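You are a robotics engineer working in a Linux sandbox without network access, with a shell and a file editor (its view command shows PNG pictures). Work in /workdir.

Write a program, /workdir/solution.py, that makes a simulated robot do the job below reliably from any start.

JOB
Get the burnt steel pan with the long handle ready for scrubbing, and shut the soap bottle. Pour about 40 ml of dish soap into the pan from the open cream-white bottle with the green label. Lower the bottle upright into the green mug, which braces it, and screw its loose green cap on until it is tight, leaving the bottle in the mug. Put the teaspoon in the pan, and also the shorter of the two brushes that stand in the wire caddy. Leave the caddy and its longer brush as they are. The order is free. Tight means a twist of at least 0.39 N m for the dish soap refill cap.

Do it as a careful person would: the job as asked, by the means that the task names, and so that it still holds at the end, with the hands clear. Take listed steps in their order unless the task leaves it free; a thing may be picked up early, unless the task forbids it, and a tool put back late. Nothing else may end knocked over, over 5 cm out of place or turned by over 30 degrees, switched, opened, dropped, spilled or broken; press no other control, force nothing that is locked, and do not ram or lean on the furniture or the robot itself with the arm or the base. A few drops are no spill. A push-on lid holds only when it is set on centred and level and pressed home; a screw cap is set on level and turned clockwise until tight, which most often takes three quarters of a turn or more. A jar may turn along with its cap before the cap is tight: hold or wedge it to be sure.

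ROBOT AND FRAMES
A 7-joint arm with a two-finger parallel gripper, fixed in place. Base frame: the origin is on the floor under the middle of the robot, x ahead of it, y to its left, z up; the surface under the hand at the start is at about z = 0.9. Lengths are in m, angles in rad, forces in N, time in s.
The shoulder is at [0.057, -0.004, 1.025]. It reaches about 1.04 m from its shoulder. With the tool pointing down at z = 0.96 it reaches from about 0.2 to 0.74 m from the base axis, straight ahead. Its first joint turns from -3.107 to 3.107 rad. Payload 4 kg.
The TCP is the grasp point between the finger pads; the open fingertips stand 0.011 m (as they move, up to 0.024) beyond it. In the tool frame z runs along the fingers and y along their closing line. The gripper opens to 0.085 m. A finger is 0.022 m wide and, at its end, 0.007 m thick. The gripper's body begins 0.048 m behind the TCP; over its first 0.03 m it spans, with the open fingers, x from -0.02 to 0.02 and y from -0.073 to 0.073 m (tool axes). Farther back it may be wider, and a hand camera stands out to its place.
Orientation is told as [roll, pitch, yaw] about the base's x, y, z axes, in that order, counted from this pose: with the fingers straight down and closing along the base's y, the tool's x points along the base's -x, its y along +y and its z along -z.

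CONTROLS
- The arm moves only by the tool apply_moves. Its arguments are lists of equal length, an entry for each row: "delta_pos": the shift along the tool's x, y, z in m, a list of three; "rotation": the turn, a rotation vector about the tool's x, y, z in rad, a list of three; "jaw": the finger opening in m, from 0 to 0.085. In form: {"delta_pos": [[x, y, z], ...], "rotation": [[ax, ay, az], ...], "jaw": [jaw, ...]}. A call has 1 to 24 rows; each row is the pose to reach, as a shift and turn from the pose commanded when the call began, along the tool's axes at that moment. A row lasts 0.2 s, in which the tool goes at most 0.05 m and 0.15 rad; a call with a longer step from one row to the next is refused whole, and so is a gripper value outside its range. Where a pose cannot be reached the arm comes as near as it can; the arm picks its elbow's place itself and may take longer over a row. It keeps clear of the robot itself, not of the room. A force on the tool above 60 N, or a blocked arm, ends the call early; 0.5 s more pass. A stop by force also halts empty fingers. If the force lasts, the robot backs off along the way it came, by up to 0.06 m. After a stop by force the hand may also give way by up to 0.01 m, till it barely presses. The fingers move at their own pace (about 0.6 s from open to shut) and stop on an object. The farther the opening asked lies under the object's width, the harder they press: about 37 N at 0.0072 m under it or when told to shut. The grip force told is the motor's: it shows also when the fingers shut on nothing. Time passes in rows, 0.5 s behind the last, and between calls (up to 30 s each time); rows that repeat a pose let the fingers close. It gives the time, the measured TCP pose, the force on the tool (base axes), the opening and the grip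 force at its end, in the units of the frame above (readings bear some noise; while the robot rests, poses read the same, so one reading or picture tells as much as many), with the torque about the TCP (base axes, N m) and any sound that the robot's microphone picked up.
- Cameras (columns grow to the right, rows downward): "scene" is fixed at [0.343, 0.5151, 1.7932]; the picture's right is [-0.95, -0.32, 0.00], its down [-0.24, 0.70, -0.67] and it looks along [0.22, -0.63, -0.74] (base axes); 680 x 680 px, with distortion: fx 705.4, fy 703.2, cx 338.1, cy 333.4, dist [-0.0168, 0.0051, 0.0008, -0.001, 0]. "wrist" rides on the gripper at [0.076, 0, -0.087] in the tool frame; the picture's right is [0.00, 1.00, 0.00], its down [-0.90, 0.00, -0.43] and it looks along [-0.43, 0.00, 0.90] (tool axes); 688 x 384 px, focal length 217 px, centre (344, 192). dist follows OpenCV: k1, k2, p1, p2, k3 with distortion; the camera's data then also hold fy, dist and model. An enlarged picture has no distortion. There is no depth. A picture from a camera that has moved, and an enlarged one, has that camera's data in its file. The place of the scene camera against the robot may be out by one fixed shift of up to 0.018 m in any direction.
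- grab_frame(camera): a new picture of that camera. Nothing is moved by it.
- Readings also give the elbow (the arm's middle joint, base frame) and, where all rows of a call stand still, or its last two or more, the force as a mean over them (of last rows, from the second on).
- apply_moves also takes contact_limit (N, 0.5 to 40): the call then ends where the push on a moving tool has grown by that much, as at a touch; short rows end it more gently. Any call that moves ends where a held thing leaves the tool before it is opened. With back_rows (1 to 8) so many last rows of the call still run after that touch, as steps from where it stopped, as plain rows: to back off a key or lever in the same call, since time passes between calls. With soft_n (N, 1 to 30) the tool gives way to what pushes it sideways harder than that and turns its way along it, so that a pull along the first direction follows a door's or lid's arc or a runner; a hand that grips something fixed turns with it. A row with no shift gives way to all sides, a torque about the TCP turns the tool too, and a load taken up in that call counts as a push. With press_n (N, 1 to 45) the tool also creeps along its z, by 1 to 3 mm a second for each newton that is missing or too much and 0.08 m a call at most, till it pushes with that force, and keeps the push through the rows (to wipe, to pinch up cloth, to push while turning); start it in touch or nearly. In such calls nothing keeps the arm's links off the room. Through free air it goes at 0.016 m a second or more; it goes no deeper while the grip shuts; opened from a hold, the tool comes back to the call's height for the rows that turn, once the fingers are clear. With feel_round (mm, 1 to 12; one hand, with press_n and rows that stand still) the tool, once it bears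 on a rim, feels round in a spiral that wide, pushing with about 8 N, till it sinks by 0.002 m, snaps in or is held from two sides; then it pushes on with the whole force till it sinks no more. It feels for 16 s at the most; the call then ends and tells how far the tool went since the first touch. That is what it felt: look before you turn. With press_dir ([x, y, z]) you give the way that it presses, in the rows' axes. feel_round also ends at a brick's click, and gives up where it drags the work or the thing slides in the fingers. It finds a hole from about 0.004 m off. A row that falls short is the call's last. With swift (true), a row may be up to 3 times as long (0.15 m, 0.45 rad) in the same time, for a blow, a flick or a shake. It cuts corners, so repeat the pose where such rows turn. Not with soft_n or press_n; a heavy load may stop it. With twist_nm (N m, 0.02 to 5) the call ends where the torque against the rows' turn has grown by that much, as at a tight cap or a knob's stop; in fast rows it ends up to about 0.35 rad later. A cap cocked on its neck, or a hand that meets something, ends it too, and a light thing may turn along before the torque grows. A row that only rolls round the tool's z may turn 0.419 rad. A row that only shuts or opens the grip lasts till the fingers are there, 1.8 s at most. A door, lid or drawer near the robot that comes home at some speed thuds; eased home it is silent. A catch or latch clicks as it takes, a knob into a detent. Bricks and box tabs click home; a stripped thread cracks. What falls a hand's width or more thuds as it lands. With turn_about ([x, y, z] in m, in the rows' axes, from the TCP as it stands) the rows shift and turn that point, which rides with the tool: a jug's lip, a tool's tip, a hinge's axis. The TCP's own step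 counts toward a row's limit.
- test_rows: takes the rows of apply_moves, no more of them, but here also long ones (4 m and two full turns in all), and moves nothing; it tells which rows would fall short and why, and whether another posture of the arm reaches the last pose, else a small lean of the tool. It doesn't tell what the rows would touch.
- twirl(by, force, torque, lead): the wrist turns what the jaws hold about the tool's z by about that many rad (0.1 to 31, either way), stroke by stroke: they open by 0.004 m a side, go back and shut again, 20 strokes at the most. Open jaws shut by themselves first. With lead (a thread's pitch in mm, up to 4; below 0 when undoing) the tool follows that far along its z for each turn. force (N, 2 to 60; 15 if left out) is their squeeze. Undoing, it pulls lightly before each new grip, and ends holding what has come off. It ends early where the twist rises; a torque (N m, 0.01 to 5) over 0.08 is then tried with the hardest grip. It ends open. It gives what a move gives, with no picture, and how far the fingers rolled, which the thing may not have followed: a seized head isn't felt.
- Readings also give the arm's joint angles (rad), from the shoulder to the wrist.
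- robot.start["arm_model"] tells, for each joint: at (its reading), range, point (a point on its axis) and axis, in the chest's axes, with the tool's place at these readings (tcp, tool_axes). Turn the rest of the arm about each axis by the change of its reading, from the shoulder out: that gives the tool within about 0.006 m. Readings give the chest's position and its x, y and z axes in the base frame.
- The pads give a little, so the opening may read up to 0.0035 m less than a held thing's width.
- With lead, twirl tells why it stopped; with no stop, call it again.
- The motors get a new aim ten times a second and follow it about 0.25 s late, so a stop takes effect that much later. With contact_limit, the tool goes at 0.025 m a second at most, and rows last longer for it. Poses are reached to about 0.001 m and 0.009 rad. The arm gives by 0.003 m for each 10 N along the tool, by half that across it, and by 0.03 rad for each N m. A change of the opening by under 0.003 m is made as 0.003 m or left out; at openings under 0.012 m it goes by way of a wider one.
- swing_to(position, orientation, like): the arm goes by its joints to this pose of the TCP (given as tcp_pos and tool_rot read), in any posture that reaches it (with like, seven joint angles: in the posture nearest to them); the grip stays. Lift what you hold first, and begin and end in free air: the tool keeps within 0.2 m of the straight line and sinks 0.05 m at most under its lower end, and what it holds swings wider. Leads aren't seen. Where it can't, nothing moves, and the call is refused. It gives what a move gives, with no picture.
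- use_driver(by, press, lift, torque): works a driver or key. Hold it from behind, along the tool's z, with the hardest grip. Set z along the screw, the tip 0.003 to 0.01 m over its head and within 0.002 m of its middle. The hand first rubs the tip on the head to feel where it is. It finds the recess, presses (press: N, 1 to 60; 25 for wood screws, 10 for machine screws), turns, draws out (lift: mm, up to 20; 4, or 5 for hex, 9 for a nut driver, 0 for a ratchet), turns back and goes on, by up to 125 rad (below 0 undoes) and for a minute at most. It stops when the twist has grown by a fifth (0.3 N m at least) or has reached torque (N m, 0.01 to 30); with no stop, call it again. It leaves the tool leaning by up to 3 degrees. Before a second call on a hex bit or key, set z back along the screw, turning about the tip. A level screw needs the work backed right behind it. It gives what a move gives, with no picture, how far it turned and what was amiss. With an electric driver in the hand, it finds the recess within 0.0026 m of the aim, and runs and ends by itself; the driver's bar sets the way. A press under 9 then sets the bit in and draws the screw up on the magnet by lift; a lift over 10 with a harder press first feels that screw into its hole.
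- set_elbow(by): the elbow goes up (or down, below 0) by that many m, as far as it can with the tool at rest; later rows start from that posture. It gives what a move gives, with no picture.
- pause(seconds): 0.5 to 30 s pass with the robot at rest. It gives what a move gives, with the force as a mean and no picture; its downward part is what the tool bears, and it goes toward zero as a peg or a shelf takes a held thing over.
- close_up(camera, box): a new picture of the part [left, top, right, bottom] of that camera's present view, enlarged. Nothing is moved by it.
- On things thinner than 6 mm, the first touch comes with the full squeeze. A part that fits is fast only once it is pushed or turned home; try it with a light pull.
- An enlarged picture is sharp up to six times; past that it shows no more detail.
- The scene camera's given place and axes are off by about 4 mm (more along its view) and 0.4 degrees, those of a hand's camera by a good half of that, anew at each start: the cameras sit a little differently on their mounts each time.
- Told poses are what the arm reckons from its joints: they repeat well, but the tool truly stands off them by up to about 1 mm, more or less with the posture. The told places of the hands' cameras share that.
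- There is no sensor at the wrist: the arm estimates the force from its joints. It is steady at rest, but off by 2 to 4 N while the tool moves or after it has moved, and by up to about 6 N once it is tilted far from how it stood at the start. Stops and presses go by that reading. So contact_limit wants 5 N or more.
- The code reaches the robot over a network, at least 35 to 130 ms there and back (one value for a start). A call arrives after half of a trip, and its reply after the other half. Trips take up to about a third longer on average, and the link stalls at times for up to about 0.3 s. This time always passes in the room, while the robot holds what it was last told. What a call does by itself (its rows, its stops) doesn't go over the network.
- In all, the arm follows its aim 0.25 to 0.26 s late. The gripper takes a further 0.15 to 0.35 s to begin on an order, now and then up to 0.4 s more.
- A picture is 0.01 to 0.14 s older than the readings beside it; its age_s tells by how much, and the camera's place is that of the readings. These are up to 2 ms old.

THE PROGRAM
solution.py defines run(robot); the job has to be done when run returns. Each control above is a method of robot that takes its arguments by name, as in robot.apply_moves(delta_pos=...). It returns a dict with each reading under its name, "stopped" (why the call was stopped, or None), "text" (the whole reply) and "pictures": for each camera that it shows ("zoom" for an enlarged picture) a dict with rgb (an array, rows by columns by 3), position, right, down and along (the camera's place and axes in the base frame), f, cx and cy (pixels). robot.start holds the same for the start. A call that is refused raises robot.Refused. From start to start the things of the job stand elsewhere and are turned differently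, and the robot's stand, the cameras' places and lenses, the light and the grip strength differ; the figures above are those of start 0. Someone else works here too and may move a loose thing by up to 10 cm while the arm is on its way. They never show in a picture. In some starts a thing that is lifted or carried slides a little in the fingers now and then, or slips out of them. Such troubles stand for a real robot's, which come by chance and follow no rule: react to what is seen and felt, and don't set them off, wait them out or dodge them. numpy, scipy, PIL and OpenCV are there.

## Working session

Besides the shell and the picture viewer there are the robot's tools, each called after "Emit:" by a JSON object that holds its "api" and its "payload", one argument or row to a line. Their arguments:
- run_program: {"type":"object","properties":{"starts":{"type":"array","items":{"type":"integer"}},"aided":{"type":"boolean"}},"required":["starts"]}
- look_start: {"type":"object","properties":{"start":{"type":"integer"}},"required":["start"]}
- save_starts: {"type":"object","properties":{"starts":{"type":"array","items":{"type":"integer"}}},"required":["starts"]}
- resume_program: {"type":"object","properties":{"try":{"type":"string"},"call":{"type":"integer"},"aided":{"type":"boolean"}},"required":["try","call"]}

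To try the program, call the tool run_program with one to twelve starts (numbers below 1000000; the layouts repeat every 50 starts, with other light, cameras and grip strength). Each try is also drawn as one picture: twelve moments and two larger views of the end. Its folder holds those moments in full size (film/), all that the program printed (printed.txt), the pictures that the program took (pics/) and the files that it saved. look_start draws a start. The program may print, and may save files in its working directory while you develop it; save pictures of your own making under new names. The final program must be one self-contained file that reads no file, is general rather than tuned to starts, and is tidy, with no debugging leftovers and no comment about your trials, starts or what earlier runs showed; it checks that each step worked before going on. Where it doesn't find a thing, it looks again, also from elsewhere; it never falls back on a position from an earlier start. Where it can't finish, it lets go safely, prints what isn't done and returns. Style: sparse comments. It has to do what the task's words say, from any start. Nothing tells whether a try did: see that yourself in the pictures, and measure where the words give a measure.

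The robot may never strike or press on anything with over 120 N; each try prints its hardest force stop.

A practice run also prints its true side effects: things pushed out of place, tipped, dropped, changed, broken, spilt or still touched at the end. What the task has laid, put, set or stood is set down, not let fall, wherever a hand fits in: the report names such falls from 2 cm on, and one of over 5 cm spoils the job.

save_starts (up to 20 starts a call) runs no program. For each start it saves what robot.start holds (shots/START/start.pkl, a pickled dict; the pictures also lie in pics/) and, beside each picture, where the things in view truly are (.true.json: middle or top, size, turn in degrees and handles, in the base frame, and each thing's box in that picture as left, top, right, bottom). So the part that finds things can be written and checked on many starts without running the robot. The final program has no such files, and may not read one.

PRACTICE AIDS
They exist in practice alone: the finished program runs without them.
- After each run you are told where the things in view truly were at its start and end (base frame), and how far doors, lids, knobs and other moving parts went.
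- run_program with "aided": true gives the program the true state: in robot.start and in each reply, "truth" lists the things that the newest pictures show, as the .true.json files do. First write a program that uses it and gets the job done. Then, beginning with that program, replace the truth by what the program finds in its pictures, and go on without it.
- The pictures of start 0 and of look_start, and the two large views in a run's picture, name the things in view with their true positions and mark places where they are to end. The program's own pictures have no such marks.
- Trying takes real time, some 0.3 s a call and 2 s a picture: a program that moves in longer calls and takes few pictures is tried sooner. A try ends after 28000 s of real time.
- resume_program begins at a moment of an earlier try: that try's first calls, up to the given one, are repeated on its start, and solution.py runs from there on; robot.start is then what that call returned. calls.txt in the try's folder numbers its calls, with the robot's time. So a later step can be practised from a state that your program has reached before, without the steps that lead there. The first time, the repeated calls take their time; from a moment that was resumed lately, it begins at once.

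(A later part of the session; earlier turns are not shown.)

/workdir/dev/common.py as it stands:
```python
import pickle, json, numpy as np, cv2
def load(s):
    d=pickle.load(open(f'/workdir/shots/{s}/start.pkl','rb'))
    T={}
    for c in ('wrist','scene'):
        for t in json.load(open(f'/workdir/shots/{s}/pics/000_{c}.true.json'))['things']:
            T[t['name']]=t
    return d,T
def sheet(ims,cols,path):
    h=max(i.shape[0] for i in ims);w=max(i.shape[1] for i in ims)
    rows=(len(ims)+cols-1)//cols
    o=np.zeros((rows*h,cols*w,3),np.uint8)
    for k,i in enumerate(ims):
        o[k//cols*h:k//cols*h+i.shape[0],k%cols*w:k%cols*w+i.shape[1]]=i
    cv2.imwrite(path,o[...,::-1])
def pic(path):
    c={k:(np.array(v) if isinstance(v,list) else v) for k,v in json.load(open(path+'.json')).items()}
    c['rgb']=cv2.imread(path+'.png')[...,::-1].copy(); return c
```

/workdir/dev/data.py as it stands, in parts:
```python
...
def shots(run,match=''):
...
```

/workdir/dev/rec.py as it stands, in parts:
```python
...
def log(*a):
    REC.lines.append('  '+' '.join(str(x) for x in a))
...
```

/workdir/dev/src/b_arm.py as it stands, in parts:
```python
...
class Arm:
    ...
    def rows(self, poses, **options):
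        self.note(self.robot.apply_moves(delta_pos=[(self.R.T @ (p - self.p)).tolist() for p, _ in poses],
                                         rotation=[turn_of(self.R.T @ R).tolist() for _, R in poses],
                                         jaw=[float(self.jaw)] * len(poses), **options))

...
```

```bash
cd /workdir/runs; for r in 010 011 012 013 014 015 016; do echo == $r; awk '/^def run/,0' ${r}_start4/solution.py | cut -c1-220 | head -22; cut -c1-150 ${r}_start4/printed.txt | tail -12; done 2>&1 | grep -v "^$" | head -150
```

```text
== 010
def run(robot):
    a=Arm(robot); a.jaw=0.0
    def tr():
        T=truth(a.last)
        print('   ',[(n[-6:],T[n]['centre'],T[n]['yaw'],T[n]['tilt'],T[n]['foot_top_z']) for n in ('dish soap refill bottle','used mug','dish soap refill cap') if n in T])
    robot.grab_frame(camera='scene')
    for i in range(5):
        o=a.take(robot.twirl(by=2.0,force=20,torque=0.5,lead=3))
        print([l for l in o['text'].split('\n') if not l.startswith(('chest','elbow','joint'))]);tr()
['t: 145.5', 'tcp_pos: [0.2849, -0.1914, 1.114]', 'tool_rot: [0.0, -0.007, 0.944]', 'force: [-1.2, 0.3, 0.2]', 'mean force: [-1.09, 0.24, -0.12]', 'to
    [('bottle', [0.284, -0.191, 1.002], 164.0, 0, [0.907, 1.097]), ('ed mug', [0.294, -0.175, 0.947], 61.0, 0, [0.9, 0.995]), ('ll cap', [0.284, -0.19
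['t: 160.5', 'tcp_pos: [0.2845, -0.1915, 1.1135]', 'tool_rot: [0.002, -0.004, -0.003]', 'force: [0.3, -0.4, -0.3]', 'mean force: [0.36, -0.39, -0.54]'
    [('bottle', [0.285, -0.191, 1.002], 120.0, 0, [0.907, 1.097]), ('ed mug', [0.294, -0.175, 0.947], 61.0, 0, [0.9, 0.995]), ('ll cap', [0.285, -0.19
['t: 182.7', 'tcp_pos: [0.2845, -0.1913, 1.1129]', 'tool_rot: [-0.003, -0.009, 0.105]', 'force: [1.6, -0.2, 1.5]', 'mean force: [1.36, -0.49, 0.99]', 
    [('bottle', [0.285, -0.191, 1.002], 81.0, 0, [0.907, 1.097]), ('ed mug', [0.294, -0.175, 0.947], 61.0, 0, [0.9, 0.995]), ('ll cap', [0.285, -0.191
['t: 204.6', 'tcp_pos: [0.2844, -0.1923, 1.1128]', 'tool_rot: [-0.012, -0.009, 0.211]', 'force: [0.8, 0.1, 0.6]', 'mean force: [0.7, 0.37, 0.6]', 'tor
    [('bottle', [0.285, -0.191, 1.002], 26.0, 0, [0.907, 1.097]), ('ed mug', [0.294, -0.175, 0.947], 61.0, 0, [0.9, 0.995]), ('ll cap', [0.285, -0.191
['t: 227.1', 'tcp_pos: [0.2847, -0.1925, 1.1124]', 'tool_rot: [-0.011, 0.0, 0.312]', 'force: [0.0, -2.2, -0.4]', 'mean force: [-0.09, -2.04, -0.17]', 
    [('bottle', [0.286, -0.192, 1.002], -44.0, 0, [0.907, 1.097]), ('ed mug', [0.295, -0.176, 0.947], 59.0, 0, [0.9, 0.995]), ('ll cap', [0.286, -0.19
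== 011
def run(robot):
    a=Arm(robot); a.jaw=0.0
    def tr():
        T=truth(a.last)
        print('   ',[(n[-3:],T[n]['centre'],T[n]['yaw'],T[n]['tilt']) for n in ('dish soap refill bottle','used mug','dish soap refill cap') if n in T])
    def rep():
        print(' '.join(l.split(': ',1)[-1] for l in a.last['text'].split('\n') if not l.startswith(('chest','elbow','joint'))),a.q[6]);tr()
    robot.grab_frame(camera='scene')
    a.rows([(a.p,a.R@Rot.from_rotvec([0,0,-0.25*k]).as_matrix()) for k in range(1,10)]);rep()
    a.rows([(a.p,a.R)]*8,press_n=30);rep()
    for i in range(11):
        if a.q[6]<-1.9:
            a.go(a.p+[0,0,0.0],jaw=0.055);rep()
            for _ in range(2):a.rows([(a.p,a.R@Rot.from_rotvec([0,0,-0.25*k]).as_matrix()) for k in range(1,10)])
            a.go([0.2854, -0.1915, 1.112]);a.grip(0);rep()
            a.rows([(a.p,a.R)]*8,press_n=30);rep()
        o=a.rows([(a.p,a.R@Rot.from_rotvec([0,0,0.1*k]).as_matrix()) for k in range(1,11)],press_n=30,twist_nm=0.5);rep()
        if o['stopped']: break
    a.take(robot.pause(seconds=1));rep()
180.9 [0.2884, -0.193, 1.1076] [0.003, -0.018, -0.3] [0.8, -1.8, 30.9] [0.12, -0.13, 0.26] 0.0369 31.2 -2.817
    [('tle', [0.289, -0.193, 1.002], 104.0, 0), ('mug', [0.302, -0.18, 0.947], 45.0, 0), ('cap', [0.289, -0.193, 1.092], -163.0, 0)]
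182.7 [0.2886, -0.1932, 1.1077] [0.002, -0.016, -0.302] [0.6, -0.2, 0.5] [0.71, -0.26, 0.76] [0.03, 0.08, -0.06] 0.0556 0.0 -2.82
    [('tle', [0.289, -0.193, 1.002], 104.0, 0), ('mug', [0.302, -0.18, 0.947], 45.0, 0), ('cap', [0.289, -0.193, 1.092], -162.0, 0)]
190.8 [0.2859, -0.1911, 1.1123] [0.002, 0.005, -2.093] [-1.9, -2.6, 0.3] [-1.99, -2.35, 0.13] [0.32, -0.38, -0.3] 0.0359 30.7 0.497
    [('tle', [0.287, -0.192, 1.002], 104.0, 1), ('mug', [0.302, -0.18, 0.947], 45.0, 0), ('cap', [0.286, -0.191, 1.093], -163.0, 1)]
193.0 [0.2869, -0.1907, 1.1121] [0.009, 0.005, -2.091] [0.6, -4.0, 30.3] [-0.14, -3.98, 26.18] [0.21, -0.19, -0.16] 0.0356 30.4 0.501
    [('tle', [0.288, -0.192, 1.002], 104.0, 1), ('mug', [0.302, -0.18, 0.948], 45.0, 0), ('cap', [0.287, -0.191, 1.092], -163.0, 1)]
197.2 [0.2874, -0.189, 1.1115] [-0.002, 0.009, -3.081] [-1.3, 1.0, 27.9] [0.11, -0.23, 0.27] 0.0359 30.8 -0.152
    [('tle', [0.287, -0.189, 1.002], 48.0, 0), ('mug', [0.302, -0.181, 0.947], 27.0, 0), ('cap', [0.287, -0.189, 1.092], 141.0, 0)]
198.8 [0.2874, -0.1892, 1.1115] [0.004, 0.009, -3.086] [-1.5, 1.0, 27.9] [-1.42, 1.03, 27.91] [-0.06, -0.27, 0.13] 0.0356 31.3 -0.157
    [('tle', [0.287, -0.189, 1.002], 47.0, 0), ('mug', [0.302, -0.181, 0.947], 27.0, 0), ('cap', [0.287, -0.189, 1.092], 140.0, 0)]
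== 012
def run(robot):
    a=Arm(robot); a.jaw=0.0
    def rep():
        T=truth(a.last);b,m,c=[T[n] for n in ('dish soap refill bottle','used mug','dish soap refill cap')];o=a.last
        print(o['t'],o['tcp_pos'],round(np.degrees(o['tool_rot'][2])),o['force'],o['torque'][2],'b',b['yaw'],'m',m['yaw'],'c',c['yaw'],'rel',(c['yaw']-b['yaw'])%360,o.get('sound',''))
    robot.grab_frame(camera='scene')
    for N,n in ((30,8),(35,2),(40,2),(45,3)):
        a.rows([(a.p,a.R)]*(8 if N==30 else 3),press_n=N);rep()
        for i in range(n):
            o=a.rows([(a.p,a.R@Rot.from_rotvec([0,0,(0.2 if (N,i)==(30,0) else 0.035)*k]).as_matrix()) for k in range(1,4)],press_n=N);rep()
    a.grip(0.055);rep()
177.7 [0.2869, -0.1907, 1.1109] -167 [-2.1, -0.3, 29.5] 0.31 b -54.0 m 59.0 c 40.0 rel 94.0 
178.9 [0.287, -0.191, 1.1109] -167 [-2.4, 0.2, 33.9] 0.08 b -54.0 m 59.0 c 40.0 rel 94.0 
180.1 [0.2872, -0.1908, 1.1089] -173 [-2.3, 0.2, 31.8] 0.26 b -56.0 m 59.0 c 38.0 rel 94.0 
181.4 [0.2874, -0.1905, 1.1069] -179 [-0.6, -0.6, 31.9] 0.3 b -57.0 m 59.0 c 36.0 rel 93.0 
182.7 [0.2873, -0.1904, 1.1058] -180 [-1.2, -1.2, 36.8] 0.0 b -58.0 m 59.0 c 36.0 rel 94.0 
183.9 [0.2879, -0.1905, 1.1015] 174 [-1.5, 0.3, 33.7] -0.01 b -58.0 m 58.0 c 36.0 rel 94.0 
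185.1 [0.2881, -0.1907, 1.0994] 169 [-1.7, 0.7, 37.5] 0.38 b -59.0 m 58.0 c 34.0 rel 93.0 
186.3 [0.2882, -0.1911, 1.096] 169 [-0.6, 1.7, 37.3] 0.12 b -59.0 m 58.0 c 34.0 rel 93.0 
187.5 [0.2883, -0.1909, 1.093] 163 [-0.9, -0.2, 39.5] 0.42 b -62.0 m 58.0 c 31.0 rel 93.0 
188.8 [0.2884, -0.191, 1.0929] 157 [-1.7, 0.8, 46.6] 0.45 b -68.0 m 58.0 c 25.0 rel 93.0 
190.0 [0.2882, -0.191, 1.0929] 151 [-2.8, 1.3, 46.6] 0.31 b -74.0 m 57.0 c 19.0 rel 93.0 
191.9 [0.2886, -0.1918, 1.093] 151 [-0.8, 0.3, -0.6] -0.02 b -74.0 m 57.0 c 19.0 rel 93.0 
== 013
def run(robot):
    a=Arm(robot); a.jaw=0.0
    def rep():
        T=truth(a.last);b,m,c=[T[n] for n in ('dish soap refill bottle','used mug','dish soap refill cap')];o=a.last
        print(o['t'],o['tcp_pos'],round(np.degrees(o['tool_rot'][2])),o['force'],o['torque'][2],o['gripper_width'],'b',b['yaw'],'m',m['yaw'],'c',c['yaw'],'rel',(c['yaw']-b['yaw'])%360,o.get('sound',''))
    robot.grab_frame(camera='scene')
    a.grip(0.055);a.go([0.286,-0.191,1.135]);a.grip(0.024);rep()
    a.go([0.286,-0.191,1.12],step=0.002,contact_limit=6);rep()
    for N,n in ((45,13),):
        a.rows([(a.p,a.R)]*8,press_n=N);rep()
        for i in range(n):
            o=a.rows([(a.p,a.R@Rot.from_rotvec([0,0,(0.2 if i==0 else 0.035)*k]).as_matrix()) for k in range(1,4)],press_n=N);rep()
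    sc=robot.grab_frame(camera='scene')['pictures']['scene']
    zoom(robot,'scene',sc,a.p,0.08)
    for i in range(3): a.take(robot.pause(seconds=0.5));rep()
    a.go(a.p+[0,0,0.03]);rep()
    for i in range(5):
        o=a.rows([(a.p,a.R@Rot.from_rotvec([0,0,0.035*k]).as_matrix()) for k in range(1,4)]);print(o['torque'])
188.7 [0.2877, -0.1912, 1.124] 169 [-2.7, 0.2, 43.2] 0.42 0.026 b -69.0 m 58.0 c 17.0 rel 86.0 
189.9 [0.2873, -0.1916, 1.124] 163 [-2.5, 1.6, 45.4] 0.37 0.026 b -75.0 m 58.0 c 11.0 rel 86.0 
191.3 [0.2874, -0.1917, 1.124] 162 [-2.4, 1.6, 45.6] 0.1 0.0265 b -76.0 m 57.0 c 11.0 rel 87.0 
192.4 [0.2874, -0.1917, 1.124] 162 [-2.4, 1.6, 45.6] 0.01 0.0265 b -76.0 m 57.0 c 11.0 rel 87.0 
193.5 [0.2874, -0.1917, 1.124] 162 [-2.4, 1.5, 45.6] 0.0 0.026 b -76.0 m 57.0 c 11.0 rel 87.0 
STOP stopped in row 1: the held thing left the tool; the commanded pose is now the measured one
194.5 [0.2853, -0.191, 1.136] 162 [0.1, -1.1, -1.6] -0.29 0.0237 b -76.0 m 57.0 c 11.0 rel 87.0 
[0.02, -0.19, -0.23]
[0.16, -0.07, -0.14]
[0.07, -0.36, -0.2]
[-0.04, -0.41, -0.01]
[0.26, -0.23, -0.09]
== 014
def run(robot):
    a=Arm(robot)
    def rep(tag,n=None):
        o=a.last;T=truth(o)
        print(tag,o['tcp_pos'],o['force'],o['gripper_width'],o['joint angles'],{k:v for k,v in T.get(n,{}).items() if k not in('name','size')})
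    def shot(X,rad):
        c=dict(position=a.p+a.R@[0.076,0,-0.087],right=a.R[:,1],down=a.R@[-0.902,0,-0.4316],along=a.R@[-0.4316,0,0.902],f=217.2,cx=344,cy=192,rgb=np.zeros((384,688)))
        zoom(robot,'wrist',c,X,rad)
    sp='used teaspoon'
    S=np.array([0.508,-0.217,0]);y=np.radians(96);d=np.array([np.cos(y),np.sin(y),0])
    a.go(a.p+[0,0,0.06],jaw=0.085)
    R=frame(y+np.pi,0,np.pi)
    a.swing(S+[0,0,1.2],R,[-0.3,0.3,0,1.1,0,1.7,-1]);rep('sw')
    G=S-0.01*d
    a.go(G+0.04*d+[0,0,1.0],R);shot(S+[0,0,0.905],0.085)
    a.go(G+[0,0,0.96],R,jaw=0.03);a.go(G+[0,0,0.9255],R,step=0.01);a.grip(0);rep('g',sp)
    a.go(G+[0,0,1.08],R,step=0.02);robot.grab_frame(camera='wrist');rep('up',sp)
    P=np.array([0.788,-0.222,0]);az=-0.3;R=frame(az,0.6,np.pi);h=unit(R[:,2]*[1,1,0]);left=np.cross(UP,h)
    tip=np.array([-0.08,0,0.018])
    goal=P-0.042*h-0.02*left+[0,0,0.905]-R@tip
    a.go(goal+[0,0,0.1],R);a.go(goal+[0,0,0.02],R);rep('over',sp)
    a.go(goal+[0,0,0.003],R,step=0.004,contact_limit=5);robot.grab_frame(camera='wrist');rep('down',sp)
sw [0.5085, -0.2172, 1.1997] [-0.7, -0.1, -1.1] 0.0853 [-0.405, 0.513, 0.127, 0.674, -0.07, 1.96, -0.979] {}
g [0.5092, -0.2267, 0.9256] [-1.5, 0.4, 0.0] 0.0073 [-0.407, 0.56, 0.098, 1.494, -0.056, 1.087, -0.951] {'centre': [0.508, -0.217, 0.907], 'yaw': 95.0
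up [0.5085, -0.2275, 1.0808] [0.7, -0.1, -3.2] 0.0073 [-0.4, 0.461, 0.122, 1.147, -0.051, 1.534, -0.956] {'centre': [0.507, -0.218, 1.062], 'yaw': 95.
over [0.7946, -0.2448, 0.985] [0.3, -0.9, -2.9] 0.0073 [-0.396, 0.791, -0.145, 1.047, 0.131, 0.712, -0.044] {'centre': [0.797, -0.245, 0.964], 'yaw': 
STOP stopped in row 5: the force on the tool changed by as much as was asked; the commanded pose now lies on the row's line, as far along as the tool 
down [0.7956, -0.2456, 0.9689] [-1.9, 0.5, 0.4] 0.0073 [-0.396, 0.805, -0.14, 1.072, 0.133, 0.672, -0.047] {'centre': [0.798, -0.246, 0.948], 'yaw': 1
open [0.7956, -0.2456, 0.969] [-1.4, 0.3, 0.1] 0.0221 [-0.396, 0.805, -0.14, 1.073, 0.133, 0.672, -0.047] {'centre': [0.799, -0.242, 0.945], 'yaw': 16
out [0.7521, -0.2319, 1.035] [0.8, 0.5, -1.0] 0.0221 [-0.414, 0.644, -0.154, 1.166, 0.117, 0.74, -0.042] {'centre': [0.799, -0.242, 0.945], 'yaw': 167
look [0.6639, 0.1034, 1.0719] [-3.1, -0.9, 1.8] 0.0848 [-0.97, 0.888, -1.157, 2.014, 0.955, -0.412, 0.058] {}
look [0.6354, 0.1846, 1.0327] [1.1, -2.2, -0.3] 0.0848 [0.29, 0.606, -0.408, 2.236, -0.681, -1.271, 0.389] {}
look [0.6432, 0.2284, 1.0315] [1.2, -3.1, 0.4] 0.0848 [0.55, 0.761, -0.442, 1.836, -1.232, -1.48, 0.661] {}
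== 015
def run(robot):
    a=Arm(robot)
    def rep(tag,*ns):
        o=a.last;T=truth(o)
        print(tag,o['tcp_pos'],o['force'],o['gripper_width'],o['joint angles'],[[v for k,v in T.get(n,{}).items() if k not in('name','size','handles')] for n in ns])
    def shot(): a.last['truth']=robot.grab_frame(camera='wrist')['truth']
    br='coconut fibre pot brush';lb='wooden dish brush';sp='used teaspoon'
    H=np.array([0.773,0.1795,1.0]);R=frame(0,1.5,np.pi);G=H-0.007*R[:,2]
```

```bash
cd /workdir/dev; cat > trel.py <<'E'
import re,sys,glob,numpy as np
for r in sys.argv[1:]:
  for f in sorted(glob.glob('/workdir/runs/%s*/log.txt'%r)):
    Y={};tot=0;last=None;seq=[];b0=None;bt=0;bl=None
    for l in open(f):
        for n,y in re.findall(r'(bottle|cap|mug)\[[^]]*\] y(-?\d+)',l): Y[n]=int(y)
        if 'cap on' in l: last=Y['cap']-Y['bottle'];tot=0;bl=Y['bottle'];bt=0;m0=Y['mug']
        if last is not None:
            d=(last-(Y['cap']-Y['bottle'])+60)%360-60;tot+=d;last=Y['cap']-Y['bottle'];bt+=(bl-Y['bottle']+180)%360-180;bl=Y['bottle']
        if l.startswith('  twist '): seq.append((tot,bt,float(l.split()[1])))
    if seq:
        free=[s[2] for s in seq if s[0]<tot-30]
        k=len(free);print(f.split('/')[-2],'total',tot,'bottle',bt,'mug',(m0-Y['mug']+180)%360-180,'free %.2f %.2f'%(np.mean(free),np.std(free)),' '.join('%d/%d/%.2f'%s for s in seq[k:k+12]))
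E
python trel.py 021 025
```

```text
021_start1 total 350 bottle 10 mug 4 free 0.04 0.07 326/2/0.21 334/2/-0.03 341/2/0.21 347/4/0.22 350/6/0.43 351/7/0.42 350/9/0.39
025_start28 total 349 bottle 12 mug 5 free 0.05 0.06 326/3/0.19 334/3/0.09 340/4/0.27 347/5/0.45 350/7/0.46 350/9/0.47 349/12/0.34
025_start3 total 349 bottle 36 mug 11 free -0.02 0.07 325/4/0.04 332/5/0.05 339/5/0.23 345/6/0.35 348/8/0.25 348/10/0.35 349/11/0.22 349/13/0.28 349/15/0.40 348/17/0.39 348/18/0.36 349/19/0.23
025_start40 total 347 bottle 15 mug 8 free 0.05 0.10 318/2/-0.05 326/2/-0.03 334/2/0.27 340/3/0.25 345/4/0.54 347/8/0.63 347/12/0.54 347/14/0.50
025_start7 total 351 bottle 693 mug 105 free -0.10 0.07 324/3/-0.10 332/3/-0.11 339/4/0.17 344/6/0.27 348/10/0.21 349/16/0.34 350/22/0.28 351/29/0.25 350/37/0.34 350/44/0.30 350/51/0.20 350/58/0.41
```

```bash
cd /workdir/dev; cat > tcapon.py <<'E'
import re,sys,glob
for r in sys.argv[1:]:
  for f in sorted(glob.glob('/workdir/runs/%s*/log.txt'%r)):
    Y={};H=[]
    for l in open(f):
        for n,y in re.findall(r'(bottle|cap|mug)(\[[^]]*\] y-?\d+ t\d+)',l): Y[n]=y
        if 'cap on' in l and 't90' not in Y['cap']: print(f.split('/')[-2][4:],l.strip(),'| before',H[-2][0]['bottle'],H[-2][0]['cap'],'| after',Y['bottle'],Y['cap'],re.findall(r'F\[.*?\]',H[-1][1]))
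        H.append((dict(Y),l))
E
python tcapon.py 021 025; grep -n "brush" ../runs/025_start3/log.txt | sed -n '/feel/,/lay/p' | sed 's/apply_moves //' | cut -c1-230 | head -12; python - <<'E'
from data import *
ims=[]
for r,m in (('025_start14','set_cap'),('025_start3','brush'),('025_start33','set_cap/(find|check):cap|let_go')):
    L=list(shots(r,m));print([(o.n,o.tag[-25:]) for o in L])
    ims+=[cv2.resize(o.pic['rgb'],(482,269),interpolation=cv2.INTER_AREA) for o in ({'025_start14':L[3:9],'025_start3':L[:5]+L[6:7],'025_start33':L[3:4]+L[5:7]}[r])]
sheet(ims,3,'../view/a.png')
E
```

```text
start1 cap on [-0.      0.0004 -0.01  ] stopped in row 11: the force on the tool changed by as much as was asked; the commanded pose now lies on the row's line, as far along as the tool got | before [0.219, -0.164, 1.002] y153 t0 [0.219, -0.164, 1.111] y-42 t0 | after [0.219, -0.163, 1.002] y153 t0 [0.219, -0.163, 1.096] y-42 t0 ['F[-0.8, 1.0, 0.9]']
start14 cap on [0.5 0.  0.3] True | before [0.317, -0.36, 1.002] y-98 t0 [0.318, -0.361, 1.111] y-46 t0 | after [0.317, -0.36, 1.002] y-98 t0 [0.318, -0.36, 1.106] y-46 t0 ['F[0.0, 1.5, -0.1]']
start14 cap on [ 0.8 -0.4  0.2] True | before [0.317, -0.36, 1.002] y-98 t0 [0.319, -0.361, 1.111] y-46 t0 | after [0.317, -0.36, 1.002] y-98 t0 [0.319, -0.361, 1.106] y-46 t1 ['F[-0.3, -1.2, -0.4]']
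start14 cap on [ 0.7 -0.5 -0.6] True | before [0.317, -0.36, 1.002] y-98 t0 [0.318, -0.36, 1.111] y-46 t1 | after [0.317, -0.36, 1.002] y-98 t0 [0.318, -0.361, 1.106] y-46 t1 ['F[-2.2, 1.0, 0.4]']
start14 cap on [ 0.   0.4 -0.2] True | before [0.317, -0.36, 1.002] y-98 t0 [0.317, -0.361, 1.111] y-46 t1 | after [0.317, -0.36, 1.002] y-98 t0 [0.317, -0.36, 1.106] y-46 t1 ['F[1.2, 0.9, -1.1]']
start28 cap on [-0.3  0.3 -9.8] True | before [0.301, -0.216, 1.002] y-101 t0 [0.3, -0.216, 1.111] y-38 t0 | after [0.301, -0.216, 1.002] y-101 t0 [0.301, -0.216, 1.096] y-38 t0 ['F[-0.7, -0.7, 1.2]']
start3 cap on [  0.1  -0.3 -10.3] True | before [0.257, -0.252, 1.002] y-71 t0 [0.257, -0.251, 1.112] y2 t0 | after [0.257, -0.252, 1.002] y-71 t0 [0.257, -0.252, 1.096] y2 t0 ['F[-0.7, 0.1, 0.4]']
start40 cap on [ 0.2 -0.3 -9.6] True | before [0.358, -0.224, 1.002] y-125 t0 [0.358, -0.224, 1.11] y-23 t0 | after [0.358, -0.224, 1.002] y-125 t0 [0.358, -0.224, 1.096] y-24 t0 ['F[-0.6, 0.0, 1.8]']
start7 cap on [ 0.4 -0.2 -0.7] True | before [0.258, -0.099, 1.002] y-31 t0 [0.259, -0.099, 1.112] y-17 t0 | after [0.258, -0.099, 1.002] y-31 t0 [0.258, -0.099, 1.106] y-17 t1 ['F[1.1, 2.1, 1.9]']
start7 cap on [ 0.9 -0.4  0. ] True | before [0.258, -0.099, 1.002] y-31 t0 [0.258, -0.099, 1.111] y-17 t0 | after [0.258, -0.099, 1.002] y-31 t0 [0.258, -0.1, 1.106] y-17 t0 ['F[2.4, 0.3, 2.0]']
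start7 cap on [  0.8   0.3 -10. ] True | before [0.258, -0.099, 1.002] y-31 t0 [0.258, -0.099, 1.111] y-17 t0 | after [0.259, -0.098, 1.002] y-31 t0 [0.259, -0.098, 1.096] y-17 t0 ['F[0.7, 0.2, -1.3]']
264:198 306.5 brush/feel/go p[0.7651, 0.2288, 1.0009] w0.0454 F[-3.6, 0.9, 2.8]   wire[0.806, 0.183, 0.958] y-90 t1 long[0.81, 0.24, 1.03] y145 t6
265:199 307.2 brush/settle/go p[0.7654, 0.2288, 1.0009] w0.0454 F[-4.9, 0.5, 4.1]   brush[0.763, 0.235, 1.004] y129 t5
266:200 308.6 brush/grip p[0.7658, 0.2303, 1.0009] w0.0245 F[-1.6, 2.9, 3.9]   brush[0.765, 0.238, 0.997] y101 t23 wire[0.807, 0.179, 0.958] y-91 t1 long[0.811, 0.235, 1.03] y144 t7
267:201 310.0 brush/grip p[0.7677, 0.2263, 1.0019] w0.0158 F[-0.1, 0.1, 5.3]   brush[0.766, 0.234, 1.001] y102 t15 long[0.811, 0.236, 1.03] y144 t8
268:202 313.6 brush/lift p[0.7575, 0.2365, 1.0642] w0.0166 F[-1.3, 2.5, 1.3]   brush[0.756, 0.245, 1.064] y102 t16 long[0.819, 0.25, 1.02] y136 t23 wire[0.809, 0.184, 0.958] y-92 t1
269:203 0.0 grab_frame brush/frame pNone w0.0000 FNone   
270:204 315.7 brush/move p[0.637, 0.2362, 1.1041] w0.0158 F[0.7, 1.8, 0.4]   brush[0.636, 0.244, 1.104] y102 t16
271:205 321.2 brush/lay/travel/move p[0.7774, -0.0451, 1.2607] w0.0158 F[0.3, 1.4, 1.6]   brush[0.772, -0.038, 1.26] y139 t28
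276:210 327.1 brush/lay/feel/go p[0.8268, -0.0497, 0.9815] w0.0158 F[-0.6, 0.3, 2.6] stopped in row 7: the force on the tool changed by as much as was asked; the commanded pose now lies on the row's line, as far along as the tool 
278:211 328.5 brush/lay/release/grip p[0.8268, -0.0497, 0.9815] w0.0349 F[-0.3, 0.5, 2.6]   spoon[0.838, -0.073, 0.942] y179 t35 brush[0.838, -0.043, 0.963] y167 t66
[(61, 'le/glance:bottle/close_up'), (63, 'k:cap/glance:cap/close_up'), (66, 'k:cap/glance:cap/close_up'), (69, 'k:cap/glance:cap/close_up'), (71, 'set_cap/held_cap/close_up'), (74, 'le/glance:bottle/close_up'), (76, 'set_cap/held_cap/close_up'), (83, 'le/glance:bottle/close_up'), (85, 'set_cap/held_cap/close_up'), (91, 'le/glance:bottle/close_up'), (93, 'set_cap/held_cap/close_up'), (100, 'le/glance:bottle/close_up'), (102, 'set_cap/held_cap/close_up')]
[(191, 'brush/close_up'), (194, 'brush/close_up'), (197, 'brush/close_up'), (203, 'brush/frame'), (207, 'd:pan/glance:pan/close_up'), (208, 'brush/lay/moved:pan/frame'), (215, 'k:pan/glance:pan/close_up')]
[(128, 'k:cap/glance:cap/close_up'), (139, 'let_go/frame'), (140, 'let_go/frame'), (144, 'k:cap/glance:cap/close_up'), (146, 'k:cap/glance:cap/close_up'), (192, 'let_go/frame'), (193, 'let_go/frame')]
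```

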